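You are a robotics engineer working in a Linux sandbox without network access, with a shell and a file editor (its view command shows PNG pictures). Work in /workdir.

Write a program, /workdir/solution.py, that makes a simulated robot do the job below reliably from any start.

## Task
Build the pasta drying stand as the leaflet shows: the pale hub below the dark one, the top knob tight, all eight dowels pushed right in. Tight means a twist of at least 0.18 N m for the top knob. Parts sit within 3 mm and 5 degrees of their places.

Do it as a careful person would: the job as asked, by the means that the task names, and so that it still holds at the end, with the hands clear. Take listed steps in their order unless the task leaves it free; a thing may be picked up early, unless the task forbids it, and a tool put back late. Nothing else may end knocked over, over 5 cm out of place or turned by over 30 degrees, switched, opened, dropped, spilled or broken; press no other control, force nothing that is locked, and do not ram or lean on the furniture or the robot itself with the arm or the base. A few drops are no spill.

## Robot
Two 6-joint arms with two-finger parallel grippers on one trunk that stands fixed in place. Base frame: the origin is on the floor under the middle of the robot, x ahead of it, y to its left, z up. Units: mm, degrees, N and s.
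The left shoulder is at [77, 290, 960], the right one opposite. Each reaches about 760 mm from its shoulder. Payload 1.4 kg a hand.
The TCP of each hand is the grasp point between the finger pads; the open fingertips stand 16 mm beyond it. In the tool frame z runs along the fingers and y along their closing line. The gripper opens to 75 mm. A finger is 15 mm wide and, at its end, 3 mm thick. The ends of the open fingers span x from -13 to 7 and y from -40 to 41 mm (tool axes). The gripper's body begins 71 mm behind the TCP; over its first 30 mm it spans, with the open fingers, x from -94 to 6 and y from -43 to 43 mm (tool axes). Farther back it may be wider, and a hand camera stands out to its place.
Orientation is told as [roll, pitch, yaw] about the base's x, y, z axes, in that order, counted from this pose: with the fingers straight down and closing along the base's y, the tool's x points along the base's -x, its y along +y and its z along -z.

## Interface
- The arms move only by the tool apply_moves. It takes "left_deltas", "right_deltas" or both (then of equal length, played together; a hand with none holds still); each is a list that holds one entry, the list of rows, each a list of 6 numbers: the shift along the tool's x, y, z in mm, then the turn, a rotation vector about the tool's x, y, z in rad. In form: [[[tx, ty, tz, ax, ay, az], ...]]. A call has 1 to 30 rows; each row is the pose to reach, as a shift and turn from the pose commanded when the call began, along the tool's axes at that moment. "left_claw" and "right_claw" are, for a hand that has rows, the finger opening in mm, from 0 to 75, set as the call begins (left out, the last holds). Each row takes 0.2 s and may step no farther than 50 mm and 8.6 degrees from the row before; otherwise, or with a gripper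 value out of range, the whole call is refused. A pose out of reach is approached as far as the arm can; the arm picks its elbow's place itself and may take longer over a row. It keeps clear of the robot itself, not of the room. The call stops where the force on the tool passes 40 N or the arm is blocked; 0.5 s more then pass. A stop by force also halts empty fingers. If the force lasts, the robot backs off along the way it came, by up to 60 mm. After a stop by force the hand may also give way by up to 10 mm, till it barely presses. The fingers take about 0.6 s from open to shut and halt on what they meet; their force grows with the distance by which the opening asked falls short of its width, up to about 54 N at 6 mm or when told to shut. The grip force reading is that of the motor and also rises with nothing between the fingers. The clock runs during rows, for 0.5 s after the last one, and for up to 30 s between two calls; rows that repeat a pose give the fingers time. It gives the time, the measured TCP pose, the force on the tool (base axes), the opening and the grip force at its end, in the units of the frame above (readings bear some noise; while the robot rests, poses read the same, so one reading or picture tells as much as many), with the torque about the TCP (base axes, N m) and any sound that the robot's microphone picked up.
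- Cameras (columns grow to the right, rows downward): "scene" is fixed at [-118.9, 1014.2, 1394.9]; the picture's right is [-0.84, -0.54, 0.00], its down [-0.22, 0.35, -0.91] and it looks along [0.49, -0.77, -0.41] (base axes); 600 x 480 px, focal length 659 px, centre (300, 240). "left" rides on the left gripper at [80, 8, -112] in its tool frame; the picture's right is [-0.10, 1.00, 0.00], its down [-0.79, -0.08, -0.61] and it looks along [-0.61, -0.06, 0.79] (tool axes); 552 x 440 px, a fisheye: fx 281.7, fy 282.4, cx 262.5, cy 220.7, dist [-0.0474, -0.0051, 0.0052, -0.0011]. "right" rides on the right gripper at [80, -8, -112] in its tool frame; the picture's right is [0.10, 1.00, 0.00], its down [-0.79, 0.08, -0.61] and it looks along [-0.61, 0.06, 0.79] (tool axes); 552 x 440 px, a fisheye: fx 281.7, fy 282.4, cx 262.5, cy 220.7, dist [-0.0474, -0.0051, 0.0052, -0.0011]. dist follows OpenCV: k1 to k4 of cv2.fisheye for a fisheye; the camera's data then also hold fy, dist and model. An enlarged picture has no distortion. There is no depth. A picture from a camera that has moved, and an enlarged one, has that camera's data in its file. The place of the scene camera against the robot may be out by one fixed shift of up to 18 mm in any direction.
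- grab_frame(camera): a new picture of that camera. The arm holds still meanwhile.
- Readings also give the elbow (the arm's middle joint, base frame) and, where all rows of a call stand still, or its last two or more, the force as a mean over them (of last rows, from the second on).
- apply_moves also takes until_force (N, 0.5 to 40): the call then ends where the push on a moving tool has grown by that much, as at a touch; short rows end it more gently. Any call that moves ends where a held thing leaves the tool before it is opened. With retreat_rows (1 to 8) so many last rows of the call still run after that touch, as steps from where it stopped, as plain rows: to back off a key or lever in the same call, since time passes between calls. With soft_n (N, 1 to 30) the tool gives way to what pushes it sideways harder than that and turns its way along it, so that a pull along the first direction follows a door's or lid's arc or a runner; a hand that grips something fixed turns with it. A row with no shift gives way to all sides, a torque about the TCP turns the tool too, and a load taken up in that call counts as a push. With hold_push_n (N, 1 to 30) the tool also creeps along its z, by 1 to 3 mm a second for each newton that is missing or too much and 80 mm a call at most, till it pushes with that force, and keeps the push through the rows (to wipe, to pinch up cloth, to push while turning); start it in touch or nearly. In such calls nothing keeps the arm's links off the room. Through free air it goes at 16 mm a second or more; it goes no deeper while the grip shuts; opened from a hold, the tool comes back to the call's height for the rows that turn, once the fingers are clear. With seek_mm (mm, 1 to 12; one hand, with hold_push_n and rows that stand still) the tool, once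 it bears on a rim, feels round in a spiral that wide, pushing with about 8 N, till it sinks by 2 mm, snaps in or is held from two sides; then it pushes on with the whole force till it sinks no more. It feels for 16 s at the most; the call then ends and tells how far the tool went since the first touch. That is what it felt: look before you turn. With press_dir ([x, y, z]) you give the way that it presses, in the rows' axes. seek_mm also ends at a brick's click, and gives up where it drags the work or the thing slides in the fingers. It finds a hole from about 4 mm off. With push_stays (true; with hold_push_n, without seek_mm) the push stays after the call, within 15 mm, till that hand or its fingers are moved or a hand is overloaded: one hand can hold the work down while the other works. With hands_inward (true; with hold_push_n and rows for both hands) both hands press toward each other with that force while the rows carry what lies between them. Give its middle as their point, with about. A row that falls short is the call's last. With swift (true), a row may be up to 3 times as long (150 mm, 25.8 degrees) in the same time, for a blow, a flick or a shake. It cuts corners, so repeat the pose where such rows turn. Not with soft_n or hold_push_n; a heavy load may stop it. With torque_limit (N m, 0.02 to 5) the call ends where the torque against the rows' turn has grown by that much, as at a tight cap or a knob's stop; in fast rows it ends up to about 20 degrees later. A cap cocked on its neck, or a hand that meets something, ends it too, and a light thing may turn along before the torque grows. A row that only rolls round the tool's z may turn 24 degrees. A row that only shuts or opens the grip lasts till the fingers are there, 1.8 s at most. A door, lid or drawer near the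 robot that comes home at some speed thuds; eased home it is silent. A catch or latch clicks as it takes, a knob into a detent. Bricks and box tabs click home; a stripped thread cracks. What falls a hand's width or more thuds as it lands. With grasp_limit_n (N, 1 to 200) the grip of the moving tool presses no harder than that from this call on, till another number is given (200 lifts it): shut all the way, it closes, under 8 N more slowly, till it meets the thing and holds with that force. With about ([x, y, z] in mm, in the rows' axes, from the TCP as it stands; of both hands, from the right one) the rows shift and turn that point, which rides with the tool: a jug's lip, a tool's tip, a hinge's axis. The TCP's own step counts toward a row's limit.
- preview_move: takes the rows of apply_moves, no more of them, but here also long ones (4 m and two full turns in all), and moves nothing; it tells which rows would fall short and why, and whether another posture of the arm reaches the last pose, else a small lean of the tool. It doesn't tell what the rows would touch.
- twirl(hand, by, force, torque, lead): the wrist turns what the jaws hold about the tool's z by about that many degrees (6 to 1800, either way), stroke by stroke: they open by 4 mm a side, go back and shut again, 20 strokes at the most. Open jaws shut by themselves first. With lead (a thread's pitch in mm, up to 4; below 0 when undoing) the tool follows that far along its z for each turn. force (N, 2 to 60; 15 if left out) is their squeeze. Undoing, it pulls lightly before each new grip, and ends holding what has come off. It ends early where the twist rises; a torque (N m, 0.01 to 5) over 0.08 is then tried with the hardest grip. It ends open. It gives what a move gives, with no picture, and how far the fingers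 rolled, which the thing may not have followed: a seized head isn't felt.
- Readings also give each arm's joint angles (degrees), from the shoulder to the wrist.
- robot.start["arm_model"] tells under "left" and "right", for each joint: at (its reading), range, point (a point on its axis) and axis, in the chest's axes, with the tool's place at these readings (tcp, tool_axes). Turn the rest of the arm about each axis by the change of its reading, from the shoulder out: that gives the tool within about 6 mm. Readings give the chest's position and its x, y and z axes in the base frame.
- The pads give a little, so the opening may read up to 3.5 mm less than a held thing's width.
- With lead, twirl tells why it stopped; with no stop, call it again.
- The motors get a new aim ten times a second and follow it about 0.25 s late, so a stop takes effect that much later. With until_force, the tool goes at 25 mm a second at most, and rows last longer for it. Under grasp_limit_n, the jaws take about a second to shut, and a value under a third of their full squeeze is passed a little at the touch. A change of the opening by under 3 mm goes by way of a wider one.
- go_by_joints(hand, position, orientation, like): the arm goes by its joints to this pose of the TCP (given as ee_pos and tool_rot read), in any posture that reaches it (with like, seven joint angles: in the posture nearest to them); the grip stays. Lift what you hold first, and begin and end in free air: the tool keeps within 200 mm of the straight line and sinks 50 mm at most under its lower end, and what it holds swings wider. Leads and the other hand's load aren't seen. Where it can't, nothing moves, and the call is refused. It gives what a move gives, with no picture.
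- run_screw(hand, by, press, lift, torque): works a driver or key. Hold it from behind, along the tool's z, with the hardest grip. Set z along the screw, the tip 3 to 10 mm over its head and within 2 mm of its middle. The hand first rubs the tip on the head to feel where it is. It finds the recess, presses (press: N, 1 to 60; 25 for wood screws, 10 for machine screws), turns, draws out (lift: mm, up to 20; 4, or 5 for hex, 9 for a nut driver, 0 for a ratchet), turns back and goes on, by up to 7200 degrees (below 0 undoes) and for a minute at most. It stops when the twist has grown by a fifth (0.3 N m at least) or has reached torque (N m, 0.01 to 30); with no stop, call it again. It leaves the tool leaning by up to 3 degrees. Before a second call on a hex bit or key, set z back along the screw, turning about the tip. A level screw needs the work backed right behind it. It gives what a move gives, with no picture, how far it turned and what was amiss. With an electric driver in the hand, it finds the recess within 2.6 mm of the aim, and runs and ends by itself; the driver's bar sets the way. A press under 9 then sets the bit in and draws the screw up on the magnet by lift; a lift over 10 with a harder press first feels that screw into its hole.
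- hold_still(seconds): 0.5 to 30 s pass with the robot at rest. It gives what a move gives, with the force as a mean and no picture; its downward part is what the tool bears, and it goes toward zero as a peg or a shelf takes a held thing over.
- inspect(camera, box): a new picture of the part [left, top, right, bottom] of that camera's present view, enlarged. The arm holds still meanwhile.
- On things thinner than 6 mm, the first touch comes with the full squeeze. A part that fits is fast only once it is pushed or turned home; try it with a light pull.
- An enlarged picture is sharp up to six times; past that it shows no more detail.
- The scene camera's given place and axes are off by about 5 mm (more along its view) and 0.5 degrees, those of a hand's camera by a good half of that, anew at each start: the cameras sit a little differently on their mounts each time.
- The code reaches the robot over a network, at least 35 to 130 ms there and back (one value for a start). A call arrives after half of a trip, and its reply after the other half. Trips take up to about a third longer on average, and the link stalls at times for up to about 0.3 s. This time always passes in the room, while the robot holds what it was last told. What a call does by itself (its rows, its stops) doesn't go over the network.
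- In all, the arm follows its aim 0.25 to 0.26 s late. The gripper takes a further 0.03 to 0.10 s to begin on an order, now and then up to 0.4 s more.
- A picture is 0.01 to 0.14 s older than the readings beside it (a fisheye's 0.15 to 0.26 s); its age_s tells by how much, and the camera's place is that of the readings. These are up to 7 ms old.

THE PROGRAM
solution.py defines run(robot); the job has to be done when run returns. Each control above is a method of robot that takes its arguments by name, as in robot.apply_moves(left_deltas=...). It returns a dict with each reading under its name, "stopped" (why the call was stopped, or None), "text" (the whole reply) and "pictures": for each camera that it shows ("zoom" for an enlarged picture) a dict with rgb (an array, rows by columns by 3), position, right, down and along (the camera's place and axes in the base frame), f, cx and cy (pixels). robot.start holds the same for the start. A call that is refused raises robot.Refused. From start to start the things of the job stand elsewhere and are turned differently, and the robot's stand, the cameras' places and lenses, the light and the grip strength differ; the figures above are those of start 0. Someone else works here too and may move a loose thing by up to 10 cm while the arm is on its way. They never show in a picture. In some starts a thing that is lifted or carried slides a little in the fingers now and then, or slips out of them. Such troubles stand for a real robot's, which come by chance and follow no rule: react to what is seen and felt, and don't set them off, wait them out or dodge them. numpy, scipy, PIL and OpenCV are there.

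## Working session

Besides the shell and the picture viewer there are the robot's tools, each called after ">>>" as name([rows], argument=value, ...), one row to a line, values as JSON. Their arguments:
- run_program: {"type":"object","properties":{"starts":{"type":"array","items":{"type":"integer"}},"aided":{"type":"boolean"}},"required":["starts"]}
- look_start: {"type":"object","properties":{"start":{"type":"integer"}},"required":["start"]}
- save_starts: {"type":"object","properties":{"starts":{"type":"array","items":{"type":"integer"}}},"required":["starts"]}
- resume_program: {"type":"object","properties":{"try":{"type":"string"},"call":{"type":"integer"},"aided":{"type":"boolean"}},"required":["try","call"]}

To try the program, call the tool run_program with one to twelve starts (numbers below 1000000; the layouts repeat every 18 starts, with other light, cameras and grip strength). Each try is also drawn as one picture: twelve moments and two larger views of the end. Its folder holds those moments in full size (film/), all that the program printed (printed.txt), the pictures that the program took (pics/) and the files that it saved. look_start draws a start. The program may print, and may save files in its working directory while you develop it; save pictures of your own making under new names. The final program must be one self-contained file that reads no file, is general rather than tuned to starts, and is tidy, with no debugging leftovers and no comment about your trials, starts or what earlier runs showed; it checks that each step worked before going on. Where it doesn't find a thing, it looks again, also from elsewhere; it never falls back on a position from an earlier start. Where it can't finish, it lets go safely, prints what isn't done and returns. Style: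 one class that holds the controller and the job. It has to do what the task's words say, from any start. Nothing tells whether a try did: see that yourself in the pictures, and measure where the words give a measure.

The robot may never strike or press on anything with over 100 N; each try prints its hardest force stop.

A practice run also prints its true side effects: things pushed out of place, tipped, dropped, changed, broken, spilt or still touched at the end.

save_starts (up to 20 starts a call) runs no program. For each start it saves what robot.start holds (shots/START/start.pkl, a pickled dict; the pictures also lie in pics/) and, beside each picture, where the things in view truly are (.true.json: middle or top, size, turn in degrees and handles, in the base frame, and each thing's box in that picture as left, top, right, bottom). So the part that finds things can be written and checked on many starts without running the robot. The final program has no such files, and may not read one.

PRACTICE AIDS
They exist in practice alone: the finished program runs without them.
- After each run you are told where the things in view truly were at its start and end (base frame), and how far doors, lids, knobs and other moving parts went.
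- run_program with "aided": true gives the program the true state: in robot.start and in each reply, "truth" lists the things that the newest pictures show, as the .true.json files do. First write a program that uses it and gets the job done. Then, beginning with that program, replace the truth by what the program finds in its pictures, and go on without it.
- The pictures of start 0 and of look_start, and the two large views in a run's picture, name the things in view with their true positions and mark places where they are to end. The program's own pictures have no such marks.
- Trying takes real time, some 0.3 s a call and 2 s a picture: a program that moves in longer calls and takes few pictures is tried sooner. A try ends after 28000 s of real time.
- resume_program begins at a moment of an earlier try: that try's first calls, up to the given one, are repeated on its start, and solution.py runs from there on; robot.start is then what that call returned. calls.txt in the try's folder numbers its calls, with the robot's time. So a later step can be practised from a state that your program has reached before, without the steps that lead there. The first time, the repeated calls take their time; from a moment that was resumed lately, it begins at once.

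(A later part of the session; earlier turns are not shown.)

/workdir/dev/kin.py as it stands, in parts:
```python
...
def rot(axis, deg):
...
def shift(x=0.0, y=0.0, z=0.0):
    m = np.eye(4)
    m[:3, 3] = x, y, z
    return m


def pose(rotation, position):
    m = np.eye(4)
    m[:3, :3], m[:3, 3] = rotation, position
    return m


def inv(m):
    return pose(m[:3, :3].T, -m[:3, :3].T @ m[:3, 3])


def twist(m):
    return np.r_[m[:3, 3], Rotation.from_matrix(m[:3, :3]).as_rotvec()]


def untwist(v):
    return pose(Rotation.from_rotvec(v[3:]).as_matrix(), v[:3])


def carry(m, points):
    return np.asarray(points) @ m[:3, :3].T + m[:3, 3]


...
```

View /workdir/v/a.png

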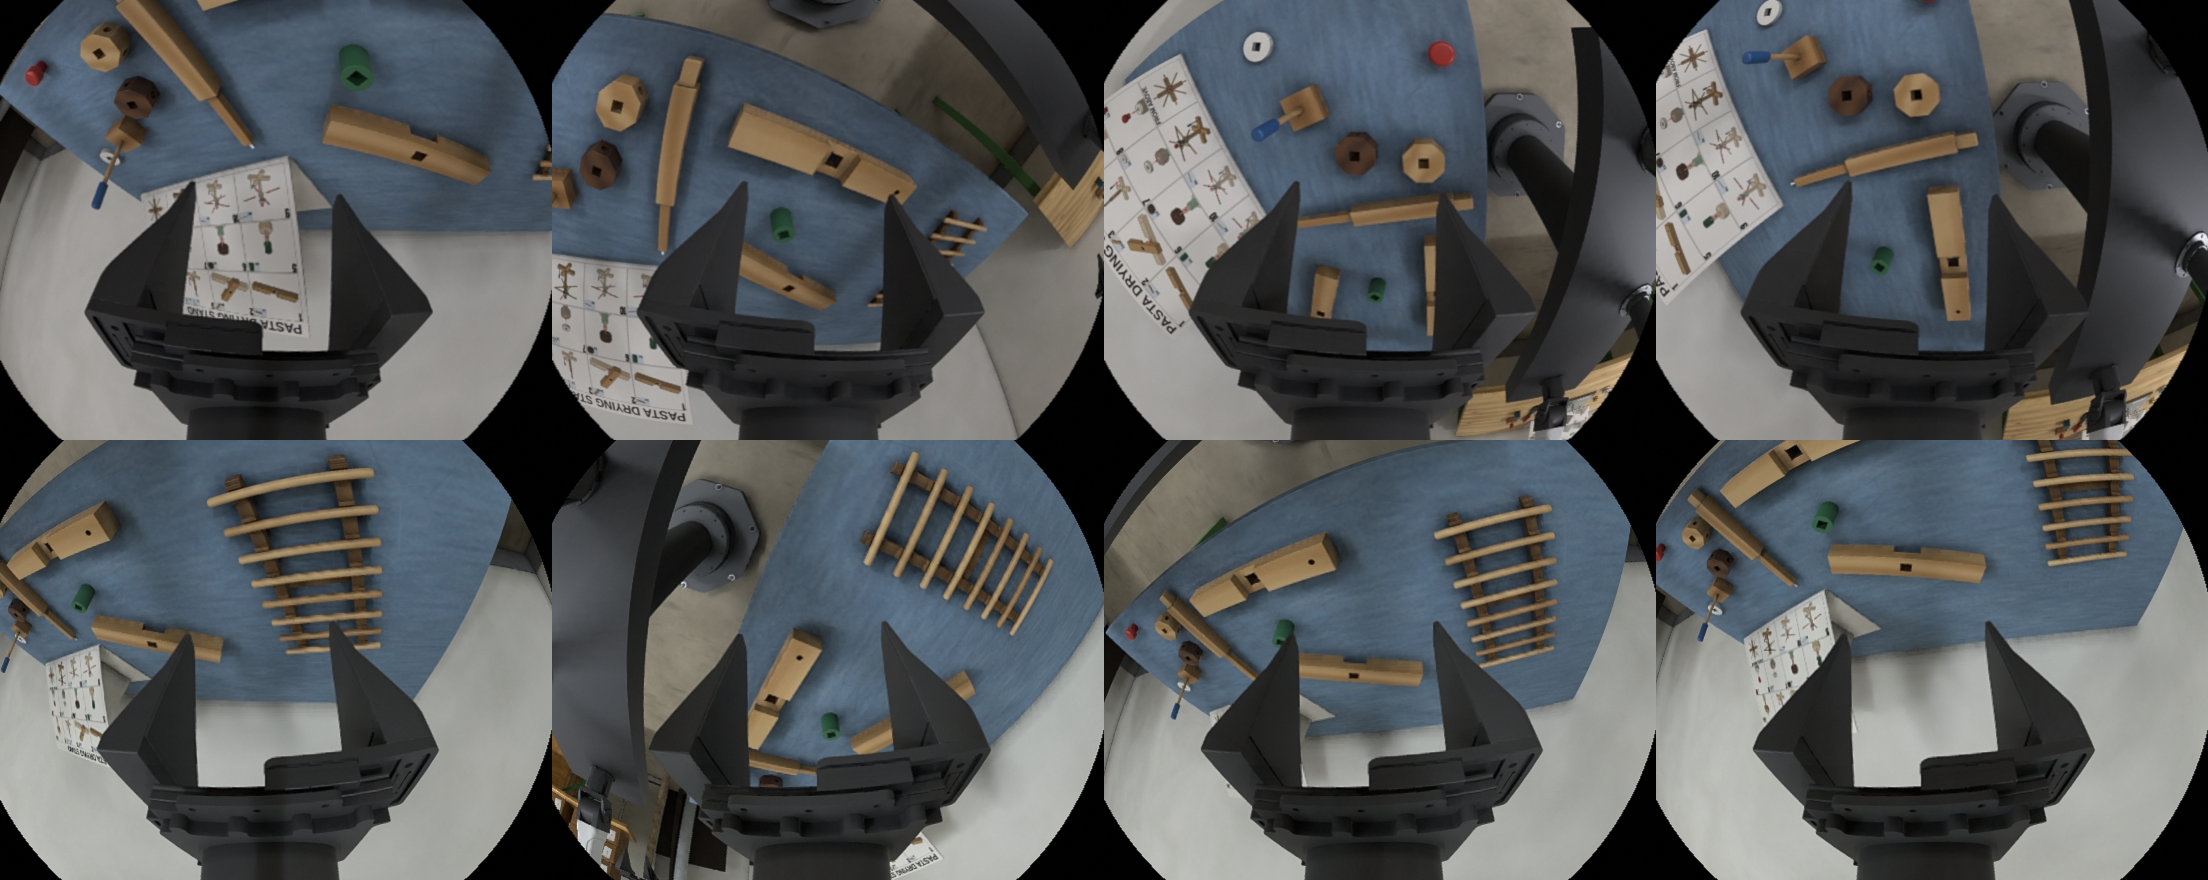

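```bash
cd /workdir; cat > dev/vis.py <<'E'
import cv2
from kin import *


def unit(v):
    v = np.asarray(v, float)
    return v / np.maximum(np.linalg.norm(v, axis=-1, keepdims=True), 1e-12)


def dot(a, b):
    return (a * b).sum(-1)


def adjoint(m):
    r, (x, y, z) = m[:3, :3], m[:3, 3]
    return np.block([[r, np.array([[0, -z, y], [z, 0, -x], [-y, x, 0]]) @ r], [np.zeros((3, 3)), r]])


def polygon(radius, sides, phase=0.0):
    a = np.radians(phase + 360.0 / sides * np.arange(sides))
    return radius * np.c_[np.cos(a), np.sin(a)]


def rectangle(width, height):
    return np.array([[1, 1], [-1, 1], [-1, -1], [1, -1]]) * [width / 2, height / 2]


class Shape:
    """A part as the cameras see it: points along its rounded edges, and convex solids that hide things."""
    CORNER, RIM, FLANK = range(3)

    def __init__(self, colour, step=2.0):
        self.colour, self.step = colour, step
        self.rows, self.solids, self.hulls = np.zeros((0, 15)), [], []

    def add(self, at, centre, tangent, n1, n2, radius, kind):
        n = len(centre)
        vectors = [np.broadcast_to(v, (n, 3)) @ at[:3, :3].T for v in (tangent, n1, n2)]
        extra = np.tile([radius, kind, list(COLOURS).index(self.colour)], (n, 1))
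        self.rows = np.vstack([self.rows, np.hstack([carry(at, centre), *vectors, extra])])

    def line(self, at, a, b, n1, n2, radius, kind):
        a, b, n1, n2 = (np.asarray(v, float) for v in (a, b, n1, n2))
        length = np.linalg.norm(b - a)
        count = max(int(length / self.step), 4)
        along = np.linspace(1.2 / length, 1 - 1.2 / length, count)[:, None]
        inset = radius * (n1 + n2) / (1 + n1 @ n2) if kind == self.CORNER else 0
        self.add(at, a + along * (b - a) - inset, unit(b - a), n1, n2, radius, kind)

    def solid(self, outline, z0, z1, at=np.eye(4)):
        outline = np.asarray(outline, float)
        d = unit(np.roll(outline, -1, 0) - outline)
        normals = np.vstack([np.c_[d[:, 1], -d[:, 0], 0 * d[:, 0]], [0, 0, 1], [0, 0, -1]])
        points = np.vstack([np.c_[outline, np.full(len(d), z)] for z in (z0, z1)])
        normals, points = normals @ at[:3, :3].T, carry(at, points)
        self.solids.append(np.c_[normals, (normals @ points.T).max(1)])
        self.hulls.append(points)
        return self

    def prism(self, outline, z0, z1, bevel=0.5, at=np.eye(4), convex=True):
        outline = np.asarray(outline, float)
        d = unit(np.roll(outline, -1, 0) - outline)
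        for i, (a, b) in enumerate(zip(outline, np.roll(outline, -1, 0))):
            n, before = [d[i, 1], -d[i, 0], 0], [d[i - 1, 1], -d[i - 1, 0], 0]
            self.line(at, [*a, z0], [*b, z0], n, [0, 0, -1], bevel, self.CORNER)
            self.line(at, [*a, z1], [*b, z1], n, [0, 0, 1], bevel, self.CORNER)
            self.line(at, [*a, z0], [*a, z1], n, before, bevel, self.CORNER)
        return self.solid(outline, z0, z1, at) if convex else self

    def circle(self, radius):
        ring = np.c_[polygon(1.0, max(int(6.3 * radius / self.step), 28))]
        return np.c_[ring, np.zeros(len(ring))], np.c_[-ring[:, 1], ring[:, 0], np.zeros(len(ring))]

    def cylinder(self, radius, z0, z1, bevels=(0.5, 0.5), at=np.eye(4)):
        out, tangent = self.circle(radius)
        for z, up, bevel in ((z0, -1, bevels[0]), (z1, 1, bevels[1])):
            self.add(at, out * (radius - bevel) + [0, 0, z - up * bevel], tangent, out, [0, 0, up], bevel, self.CORNER)
        ends = [0, 0, z0 + bevels[0]], [0, 0, z1 - bevels[1]]
        for a, b in (ends, ends[::-1]):
            self.line(at, a, b, [0, 0, 0], [0, 0, 0], radius, self.FLANK)
        return self.solid(polygon(radius, 12), z0 + bevels[0] / 3, z1 - bevels[1] / 3, at)

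    def round_hole(self, radius, at):
        out, tangent = self.circle(radius)
        self.add(at, out * radius, tangent, [0, 0, 1], -out, 0.0, self.RIM)
        return self

    def square_hole(self, width, at):
        corners = np.c_[rectangle(width, width), np.zeros(4)]
        for a, b in zip(corners, np.roll(corners, -1, 0)):
            self.line(at, a, b, [0, 0, 1], -unit(a + b), 0.0, self.RIM)
        return self

    def outline(self, eye):
        """The edge points that face an eye: places, tangents, the way out of the material, colours, creases."""
        centre, tangent, n1, n2 = (self.rows[:, i:i + 3] for i in (0, 3, 6, 9))
        radius, kind = self.rows[:, 12], self.rows[:, 13]
        ray = eye - centre
        across = ray - dot(ray, tangent)[:, None] * tangent
        side = unit(np.cross(tangent, ray))
        a, b = dot(unit(ray), n1), dot(unit(ray), n2)
        corner, rim, flank = (kind == k for k in (self.CORNER, self.RIM, self.FLANK))
        side *= np.where(dot(side, np.where(rim[:, None], n2, n1 + n2)) < 0, -1, 1)[:, None]
        crease = corner & (a > 0) & (b > 0)
        near = (radius / np.maximum(np.linalg.norm(across, axis=1), radius + 1e-6))[:, None]
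        out = np.where(crease[:, None], unit(n1 + n2), side * np.sqrt(1 - near ** 2) + unit(across) * near)
        keep = flank | rim & (a > 0.15) | corner & (np.maximum(a, b) > 0) & ~(
            crease & ((radius > 1.6) | (np.minimum(a, b) < 0.08)))
        points = centre + radius[:, None] * out
        return points[keep], tangent[keep], side[keep], self.rows[keep, 14].astype(int), crease[keep]

    def hides(self, points, eye, margin):
        """Which of the points lie behind the solids, grown by a margin, as seen from an eye."""
        hidden = np.zeros(len(points), bool)
        for planes in self.solids:
            start = points @ planes[:, :3].T - planes[:, 3] - margin
            end = planes[:, :3] @ eye - planes[:, 3] - margin
            cut = start / np.where(np.abs(start - end) < 1e-9, 1e-9, start - end)
            enter = np.where(start > 0, np.where(end > 0, 2.0, cut), 0.0).max(1)
            leave = np.where((start <= 0) & (end > 0), cut, 1.0).min(1)
            hidden |= enter < leave
        return hidden


class Body:
    """A frame whose pose, relative to its parent, is known within `slack` (mm and degrees, own axes)."""

    def __init__(self, name, shape=None, local=np.eye(4), parent=None, slack=None):
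        self.name, self.shape, self.local, self.parent, self.slack = name, shape, local, parent, slack

    @property
    def world(self):
        return self.local if self.parent is None else self.parent.world @ self.local

    def chain(self):
        return [self] + (self.parent.chain() if self.parent else [])

    def hang(self, parent, world=None):
        world = self.world if world is None else world
        self.parent, self.local = parent, world if parent is None else inv(parent.world) @ world


class View:
    """One picture, taken by the camera that the body `camera` stands for."""

    def __init__(self, picture, camera, balance=np.ones(3)):
        self.camera, self.picture = camera, picture
        self.focal = np.array([picture["f"], picture.get("fy", picture["f"])])
        self.centre = np.array([picture["cx"], picture["cy"]]) - PIXEL
        self.dist = picture.get("dist") if picture.get("model") == "fisheye" else None
        self.levels = [cv2.GaussianBlur((picture["rgb"] * balance).astype(np.float32), (0, 0), 0.7)]
        self.size = np.array(picture["rgb"].shape[1::-1])

    def project(self, points):
        """Pixels of points given in the camera's axes."""
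        if self.dist is None:
            return points[:, :2] / np.maximum(points[:, 2:], 1.0) * self.focal + self.centre
        r = np.maximum(np.hypot(points[:, 0], points[:, 1]), 1e-9)
        angle = np.arctan2(r, points[:, 2])
        bent = angle * np.polyval(np.r_[self.dist[::-1], 1], np.minimum(angle, 1.4) ** 2)
        return points[:, :2] * (bent / r)[:, None] * self.focal + self.centre

    def pixels(self, world_points):
        return self.project(carry(inv(self.camera.world), world_points))

    def contains(self, pixels, border=2.0):
        inside = ((pixels > border) & (pixels < self.size - 1 - border)).all(-1)
        if self.dist is not None:
            inside &= np.linalg.norm((pixels - self.centre) / self.focal, axis=-1) < 0.98
        return inside

    def sample(self, pixels, level=0):
        while len(self.levels) <= level:
            self.levels.append(cv2.pyrDown(self.levels[-1]))
        return cv2.remap(self.levels[level], (pixels / 2 ** level).astype(np.float32), None, cv2.INTER_LINEAR,
                         borderMode=cv2.BORDER_REPLICATE)


PIXEL = 0.5
COLOURS = {"wood": 0, "dark": 0, "green": 0, "white": 0, "red": 0, "blue": 0, "steel": 0, "hand": 0}


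def likeness(rgb, colour):
    return np.ones(rgb.shape[:-1])


def visible(view, body, blockers, limit=700):
    """The body's edge points that the view should show."""
    to_body = inv(body.world) @ view.camera.world
    eye = to_body[:3, 3]
    points, tangent, side, colour, crease = body.shape.outline(eye)
    seen = carry(inv(to_body), points)
    keep = np.flatnonzero((seen[:, 2] > 20) & view.contains(view.project(seen)))
    keep = keep[::len(keep) // limit + 1]
    for other in [body] + [b for b in blockers if b is not body]:
        if len(keep):
            m = inv(other.world) @ body.world
            lifted = points[keep] + unit(eye - points[keep]) * 0.6 + side[keep] * 0.15
            keep = keep[~other.shape.hides(carry(m, lifted), carry(m, eye), -0.1)]
    m = inv(to_body)
    return seen[keep], tangent[keep] @ m[:3, :3].T, side[keep] @ m[:3, :3].T, colour[keep], crease[keep]


def measure(view, edge, reach):
    """Looks across each edge point for the edge in the picture, within about `reach` mm.

    Gives how far off it lies (mm), its weight, and how that changes as the point moves (camera's axes)."""
    points, tangent, side, colour, crease = edge
    here = view.project(points)
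    slopes = np.stack([view.project(points + 0.01 * e) - here for e in np.eye(3)], -1) / 0.01
    along = unit(np.einsum("nij,nj->ni", slopes, tangent))
    across = np.c_[-along[:, 1], along[:, 0]]
    gradient = np.einsum("ni,nij->nj", across, slopes)
    flip = np.where(dot(gradient, side) < 0, -1, 1)[:, None]
    across, gradient = across * flip, gradient * flip
    scale = np.linalg.norm(gradient, axis=1)
    stride = max(np.median(scale) * reach / 9, 0.7)
    level = int(np.clip(np.log2(stride / 0.9), 0, 4))
    steps = np.arange(-14, 15) * stride
    grid = here[:, None] + steps[:, None] * across[:, None]
    profile = sum(view.sample(grid + along[:, None] * k * 1.5 * 2 ** level, level) for k in (-1, 0, 1)) / 3
    rise = np.linalg.norm(profile[:, 2:] - profile[:, :-2], axis=2)
    contrast = rise / (profile[:, 1:-1].mean(2) + 20)
    mid = rise[:, 2:-2]
    peak = (mid >= rise[:, 1:-3]) & (mid > rise[:, 3:-1]) & view.contains(grid[:, 3:-3])
    bend = np.minimum(rise[:, 1:-3] + rise[:, 3:-1] - 2 * mid, -1e-6)
    offset = (steps[3:-3] + stride * np.clip((rise[:, 1:-3] - rise[:, 3:-1]) / (2 * bend), -0.5, 0.5)) / scale[:, None]
    like = likeness(profile, colour[:, None])
    inner = np.maximum(like[:, :-6], like[:, 1:-5])
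    inner = np.where(crease[:, None], inner * np.maximum(like[:, 6:], like[:, 5:-1]), inner)
    strength = np.clip((contrast[:, 2:-2] - 0.03) / 0.2, 0, 1) ** 0.5 * inner * peak
    span = np.maximum(reach, 2.5 / scale)
    best = (strength * np.exp(-(offset / span[:, None]) ** 2 * 1.5)).argmax(1)
    rows = np.arange(len(best))
    return offset[rows, best], strength[rows, best] * np.where(crease, 0.5, 1), gradient / scale[:, None], scale


def fit(views, bodies, blockers, slack, reaches, trace=None):
    """Moves the frames named in `slack` until the bodies' edges lie on those in the views.

    Gives for each body the share and the number of its edge points that were met, and the frames' covariance."""
    free = list(slack)
    prior = np.concatenate([np.asarray(slack[b], float) * np.repeat([1, np.pi / 180], 3) for b in free]) + 1e-7
    first = [b.local for b in free]
    for reach in reaches:
        blocks = []
        for view in views:
            for body in bodies:
                edge = visible(view, body, blockers)
                if len(edge[0]) < 4:
                    continue
                offset, weight, normal, scale = measure(view, edge, reach)
                own = np.c_[normal, np.cross(edge[0], normal)]
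                jacobian = np.zeros((len(own), 6 * len(free)))
                for i, frame in enumerate(free):
                    sign = (frame in body.chain()) - (frame in view.camera.chain())
                    if sign:
                        jacobian[:, 6 * i:6 * i + 6] = sign * own @ adjoint(inv(view.camera.world) @ frame.world)
                blocks.append((body, offset, weight, jacobian, scale, view, edge))
        if not blocks:
            return {b: (0.0, 0) for b in bodies}, np.diag(prior ** 2)
        offset, weight, jacobian, scale = (np.concatenate([b[i] for b in blocks]) for i in (1, 2, 3, 4))
        noise = np.hypot(np.hypot(0.12, 0.35 / scale), reach / 8)
        moved = np.concatenate([twist(inv(f) @ b.local) for f, b in zip(first, free)])
        step = np.zeros(len(prior))
        for width in (4, 3, 2, 2, 2):
            w = weight / (1 + ((offset - jacobian @ step) / (width * noise)) ** 2) ** 2 / (noise ** 2 * 12)
            information = (jacobian.T * w) @ jacobian + np.diag(prior ** -2.0)
            step = np.linalg.solve(information, (jacobian.T * w) @ offset - moved / prior ** 2)
        for i, frame in enumerate(free):
            frame.local = frame.local @ untwist(step[6 * i:6 * i + 6])
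    met = {b: np.zeros(2) for b in bodies}
    for body, offset, weight, jacobian, scale, view, edge in blocks:
        left = offset - jacobian @ step
        good = (np.abs(left) < np.hypot(0.35, 0.8 / scale)) & (weight > 0.1)
        met[body] += good[~edge[4]].sum(), (~edge[4]).sum()
        if trace is not None:
            trace.append((body, view, edge, left, weight, good, jacobian, scale))
    return {b: (m[0] / max(m[1], 1), int(m[0])) for b, m in met.items()}, np.linalg.inv(information)


def camera_pose(picture):
    u, _, v = np.linalg.svd(np.c_[picture["right"], picture["down"], picture["along"]])
    return pose(u @ v, picture["position"])
E
cat > dev/geo.py <<'E'
from vis import *
G=dict(bar_l=260,bar_w=44,bar_h=30,bar_b=0.5,notch=44.6,notch_d=15,mort=20.6,drill_x=100,drill_r=4.6,
 ten_w=20,ten_l=28,ten_b=1,body_w=26,body_l=160,body_b=1,up_w=17,up_l=105,up_b=1,stud_r=3,stud_l=14,
 hub_w=56,hub_h=28,hub_b=0.3,pbore=17.6,dbore=17.6,hole_r=5.7,sp_r=15,sp_h=40,sp_b=0.5,sbore=17.6,disc_r=23,disc_h=10,disc_b=.5,cbore=17.6,
 head_r=16,head_h=16,head_b=4,head_b0=1,neck_r=11,neck_h=14,neck_b=1,shaft_r=4,grip_r=8,grip_l=40,grip_b=4,grip_b0=2,blk_w=50,blk_h=30,blk_r=5,dow_r=5,dow_l=160,dow_b=1)
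def shapes(G=G):
    g=type('g',(),G); S={}
    L,H,N=g.bar_l/2,g.bar_h/2,g.notch/2
    d=H-g.notch_d
    prof=[[-L,-H],[L,-H],[L,H],[N,H],[N,d],[-N,d],[-N,H],[-L,H]]
    for name,at in (('foot',rot('x',90)),('cross',rot('x',-90))):
        s=Shape('wood').prism(prof,-g.bar_w/2,g.bar_w/2,g.bar_b,at,convex=False)
        for p in ([[-L,-H],[L,-H],[L,d],[-L,d]],[[N,-H],[L,-H],[L,H],[N,H]],[[-L,-H],[-N,-H],[-N,H],[-L,H]]):
            s.solid(p,-g.bar_w/2,g.bar_w/2,at)
        S[name]=s
    S['foot'].square_hole(g.mort,shift(z=d)).round_hole(g.drill_r,shift(g.drill_x,0,H))
    S['cross'].square_hole(g.mort,shift(z=H))
    s=Shape('wood').prism(rectangle(g.ten_w,g.ten_w),-g.ten_l,0,g.ten_b).prism(rectangle(g.body_w,g.body_w),0,g.body_l,g.body_b).prism(rectangle(g.up_w,g.up_w),g.body_l,g.body_l+g.up_l,g.up_b)
    s.colour='steel'; s.cylinder(g.stud_r,g.body_l+g.up_l,g.body_l+g.up_l+g.stud_l)
    S['post']=s
    for name,col,ph,bore in (('pale','wood',45,g.pbore),('dark','dark',0,g.dbore)):
        s=Shape(col,1.5).prism(polygon(g.hub_w/2/np.cos(np.pi/8),8,22.5),-g.hub_h/2,g.hub_h/2,g.hub_b).square_hole(bore,shift(z=g.hub_h/2))
        for k in range(4): s.round_hole(g.hole_r,rot('z',ph+90*k)@shift(g.hub_w/2)@rot('y',90))
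        S[name]=s
    S['spacer']=Shape('green',1.5).cylinder(g.sp_r,-g.sp_h/2,g.sp_h/2,(g.sp_b,)*2).square_hole(g.sbore,shift(z=g.sp_h/2))
    S['disc']=Shape('white',1.5).cylinder(g.disc_r,-g.disc_h/2,g.disc_h/2,(g.disc_b,)*2).square_hole(g.cbore,shift(z=g.disc_h/2))
    S['knob']=Shape('red',1.5).cylinder(g.neck_r,0,g.neck_h,(g.neck_b,0.1)).cylinder(g.head_r,g.neck_h,g.neck_h+g.head_h,(g.head_b0,g.head_b))
    s=Shape('wood').cylinder(g.shaft_r,-70,70-g.grip_l); s.colour='blue'; s.cylinder(g.grip_r,70-g.grip_l,70,(g.grip_b0,g.grip_b))
    S['rod']=s
    S['block']=Shape('wood').prism(rectangle(g.blk_w,g.blk_w),0,g.blk_h).round_hole(g.blk_r,shift(z=g.blk_h))
    S['dowel']=Shape('wood').cylinder(g.dow_r,-g.dow_l/2,g.dow_l/2,(g.dow_b,)*2)
    return S
NAMES={'drilled foot bar':'foot','cross bar':'cross','post':'post','lifting rod':'rod','pale hub':'pale','dark hub':'dark','spacer':'spacer','cover disc':'disc','dowel':'dowel'}
def truth_bodies(s,S):
    import json
    T={}
    for c in ['scene','left','right']:
        for t in json.load(open(f'/workdir/shots/{s%18}/pics/000_{c}.true.json'))['things']:
            T[(t['name'],tuple(t['centre']))]=t
    B=[]
    for t in T.values():
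        n=NAMES.get(t['name'])
        if n is None: continue
        m=shift(*t['centre'])@rot('z',t['yaw'])
        if n=='post': m=m@rot('x',-90)@shift(z=-125.5)
        if n=='dowel': m=m@rot('x',90)
        B.append(Body(n,S[n],m))
        if n=='rod': B.append(Body('block',S['block'],m@shift(z=-78)))
    return B
def draw(view,bodies,blockers,k=1,trace=None):
    im=cv2.resize(np.ascontiguousarray(view.picture['rgb'][:,:,::-1]),None,fx=k,fy=k,interpolation=cv2.INTER_CUBIC)
    if trace is None:
        for b in bodies:
            e=visible(view,b,blockers)
            for p in view.project(e[0]): cv2.circle(im,tuple((((p+.5)*k-.5)*16).astype(int)),12,(0,255,0),-1,cv2.LINE_AA,4)
    else:
        for body,v,e,left,w,good,*_ in trace:
            if v is view:
                for p,g in zip(view.project(e[0]),good): cv2.circle(im,tuple((((p+.5)*k-.5)*16).astype(int)),12,(0,255,0) if g else (255,0,255),-1,cv2.LINE_AA,4)
    return im
def load_pic(path):
    import json
    p=json.load(open(path+'.json'))
    p={k:(np.array(v) if isinstance(v,list) else v) for k,v in p.items()}
    p['rgb']=np.ascontiguousarray(cv2.imread(path+'.png')[:,:,::-1])
    return p
E
cat > dev/t2.py <<'E'
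import sys,glob,time
sys.path.insert(0,'/workdir/dev')
from geo import *
np.set_printoptions(precision=2,suppress=True,linewidth=200)
S=shapes(); B=truth_bodies(8,S)
p=load_pic('/workdir/runs/003_start8/pics/000_scene')
cam=Body('cam',None,camera_pose(p)); v=View(p,cam)
t=time.time()
q,cov=fit([v],B,B,{cam:[15]*3+[1]*3},[30,20,14,10,7,5,3,2]); print(time.time()-t,[(b.name,round(x[0],2)) for b,x in q.items()],twist(inv(camera_pose(p))@cam.local)*[1,1,1,57,57,57])
big=dict(p); big['rgb']=cv2.imread('/workdir/runs/003_start8/big8.png')[:,:,::-1]; big['f']*=6;big['cx']*=6;big['cy']*=6
V=View(big,cam)
sl={cam:[15]*3+[1]*3}
for b in B: sl[b]=[.4,.4,.4,.3,.3,.3]
tr=[]
q,cov=fit([V],B,B,sl,[3,2,1.5,1,1],tr);print([(b.name,round(x[0],2)) for b,x in q.items()])
cv2.imwrite('/workdir/v/a.png',draw(V,B,B,1,tr)[1200:2640,240:2440])
E
python3 dev/t2.py
```

```text
0.4668843746185303 [('foot', np.float64(0.24)), ('cross', np.float64(0.58)), ('post', np.float64(0.28)), ('rod', np.float64(0.62)), ('block', np.float64(0.22)), ('pale', np.float64(0.26)), ('dowel', np.float64(0.49)), ('dowel', np.float64(0.49)), ('dowel', np.float64(0.45)), ('dowel', np.float64(0.63)), ('dark', np.float64(0.3)), ('dowel', np.float64(0.59)), ('dowel', np.float64(0.69)), ('dowel', np.float64(0.72)), ('dowel', np.float64(0.58)), ('spacer', np.float64(0.31)), ('disc', np.float64(0.49))] [-23.53   1.34   5.71   0.2    1.29  -0.5 ]
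[('foot', np.float64(0.06)), ('cross', np.float64(0.42)), ('post', np.float64(0.18)), ('rod', np.float64(0.66)), ('block', np.float64(0.18)), ('pale', np.float64(0.12)), ('dowel', np.float64(0.38)), ('dowel', np.float64(0.44)), ('dowel', np.float64(0.49)), ('dowel', np.float64(0.44)), ('dark', np.float64(0.18)), ('dowel', np.float64(0.55)), ('dowel', np.float64(0.42)), ('dowel', np.float64(0.56)), ('dowel', np.float64(0.44)), ('spacer', np.float64(0.02)), ('disc', np.float64(0.01))]
```

View /workdir/v/a.png

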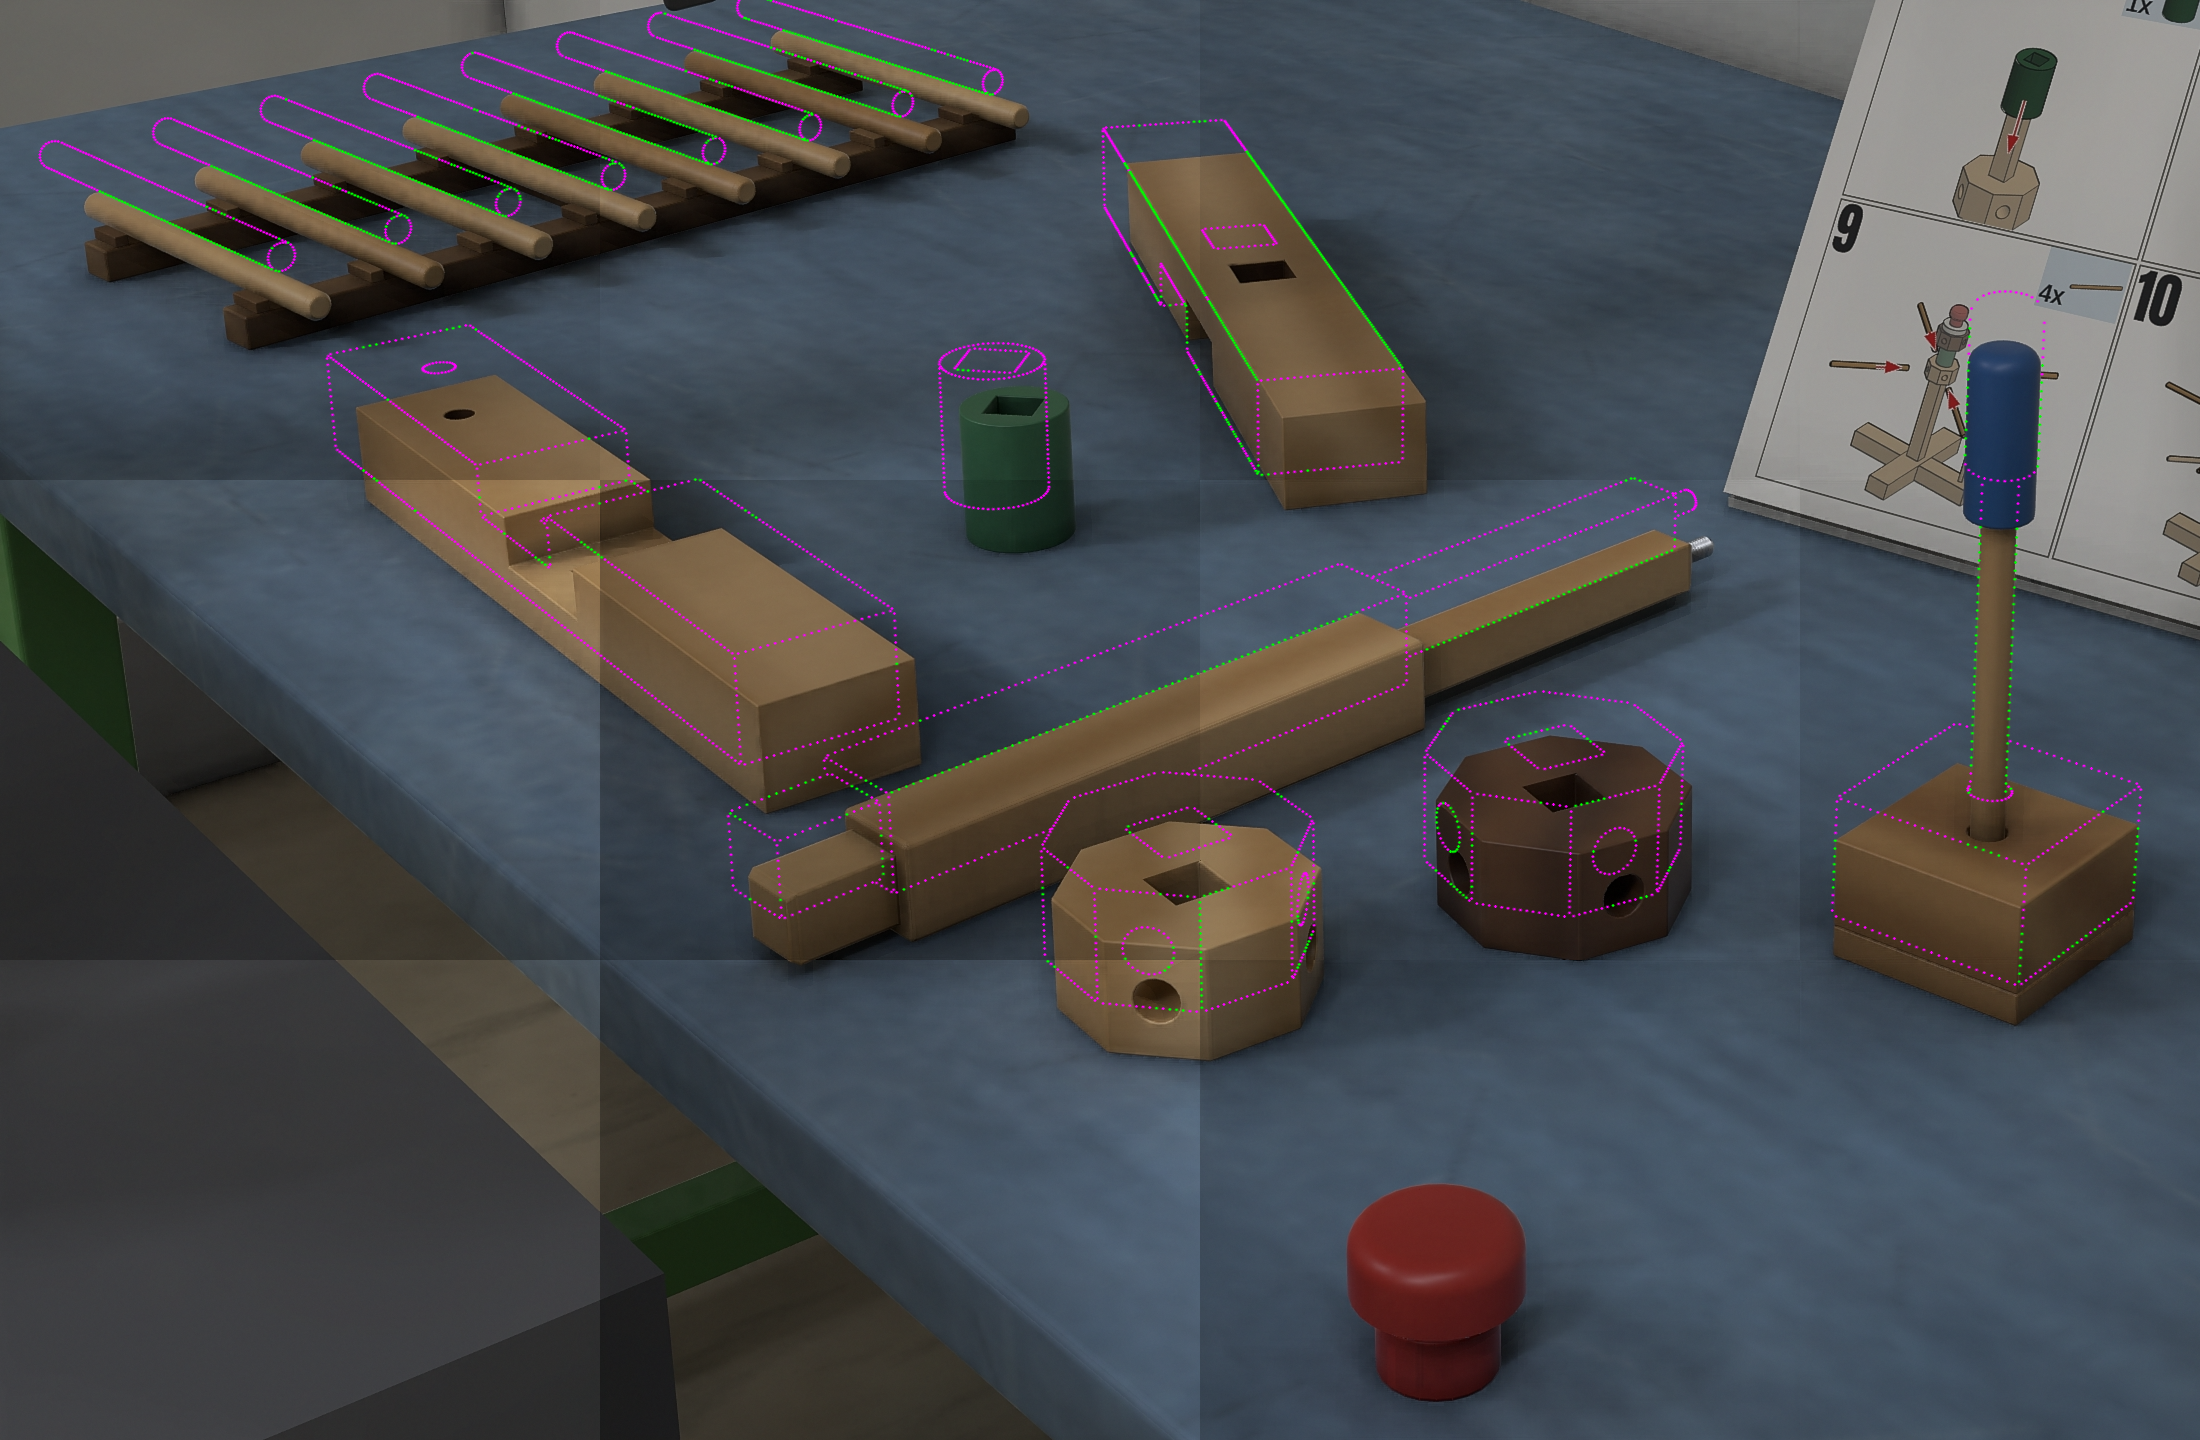

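```bash
cd /workdir; cat > dev/t3.py <<'E'
import sys,glob,time
sys.path.insert(0,'/workdir/dev')
from geo import *
np.set_printoptions(precision=2,suppress=True,linewidth=200)
H={}
for c in ('scene','left','right'):
  h=np.zeros((300,300)); T=[]
  for s in range(18):
    p=load_pic(f'/workdir/shots/{s}/pics/000_{c}')
    v=View(p,Body('c',None,camera_pose(p)))
    g=np.stack(np.meshgrid(np.arange(330,700,1.5),np.arange(-450,450,1.5),[745.]),-1).reshape(-1,3)
    px=v.pixels(g); px=px[v.contains(px)]
    im=v.levels[0]; rgb=im[px[:,1].astype(int),px[:,0].astype(int)]
    bl=(rgb[:,2]>rgb[:,0]*1.15)&(rgb[:,2]>45)
    t=np.median(rgb[bl],0); T.append(np.r_[t[1],np.log(t[[0,2]]/t[1])])
    rgb=rgb*(np.array([70,90,112])/t)
    ab=np.log((rgb[:,[0,2]]+3)/(rgb[:,1:2]+3))
    h+=np.histogram2d(ab[:,1],ab[:,0],300,[[-1.5,1.5],[-1.5,1.5]])[0]
  T=np.array(T); print(c,T.mean(0),T.min(0),T.max(0))
  im=cv2.applyColorMap((np.log1p(h)/np.log1p(h).max()*255).astype(np.uint8),cv2.COLORMAP_JET)
  im=cv2.resize(im,None,fx=2,fy=2)
  for k in range(0,600,100): im[k,::4]=255; im[::4,k]=255
  H[c]=im
cv2.imwrite('/workdir/v/a.png',np.hstack(list(H.values())))
E
python3 dev/t3.py
```

```text
scene [95.91 -0.17  0.13] [81.57 -0.21  0.07] [111.16  -0.09   0.17]
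left [96.15 -0.17  0.12] [84.69 -0.2   0.09] [106.71  -0.13   0.18]
right [99.39 -0.18  0.13] [76.93 -0.3   0.1 ] [119.8   -0.13   0.18]
```

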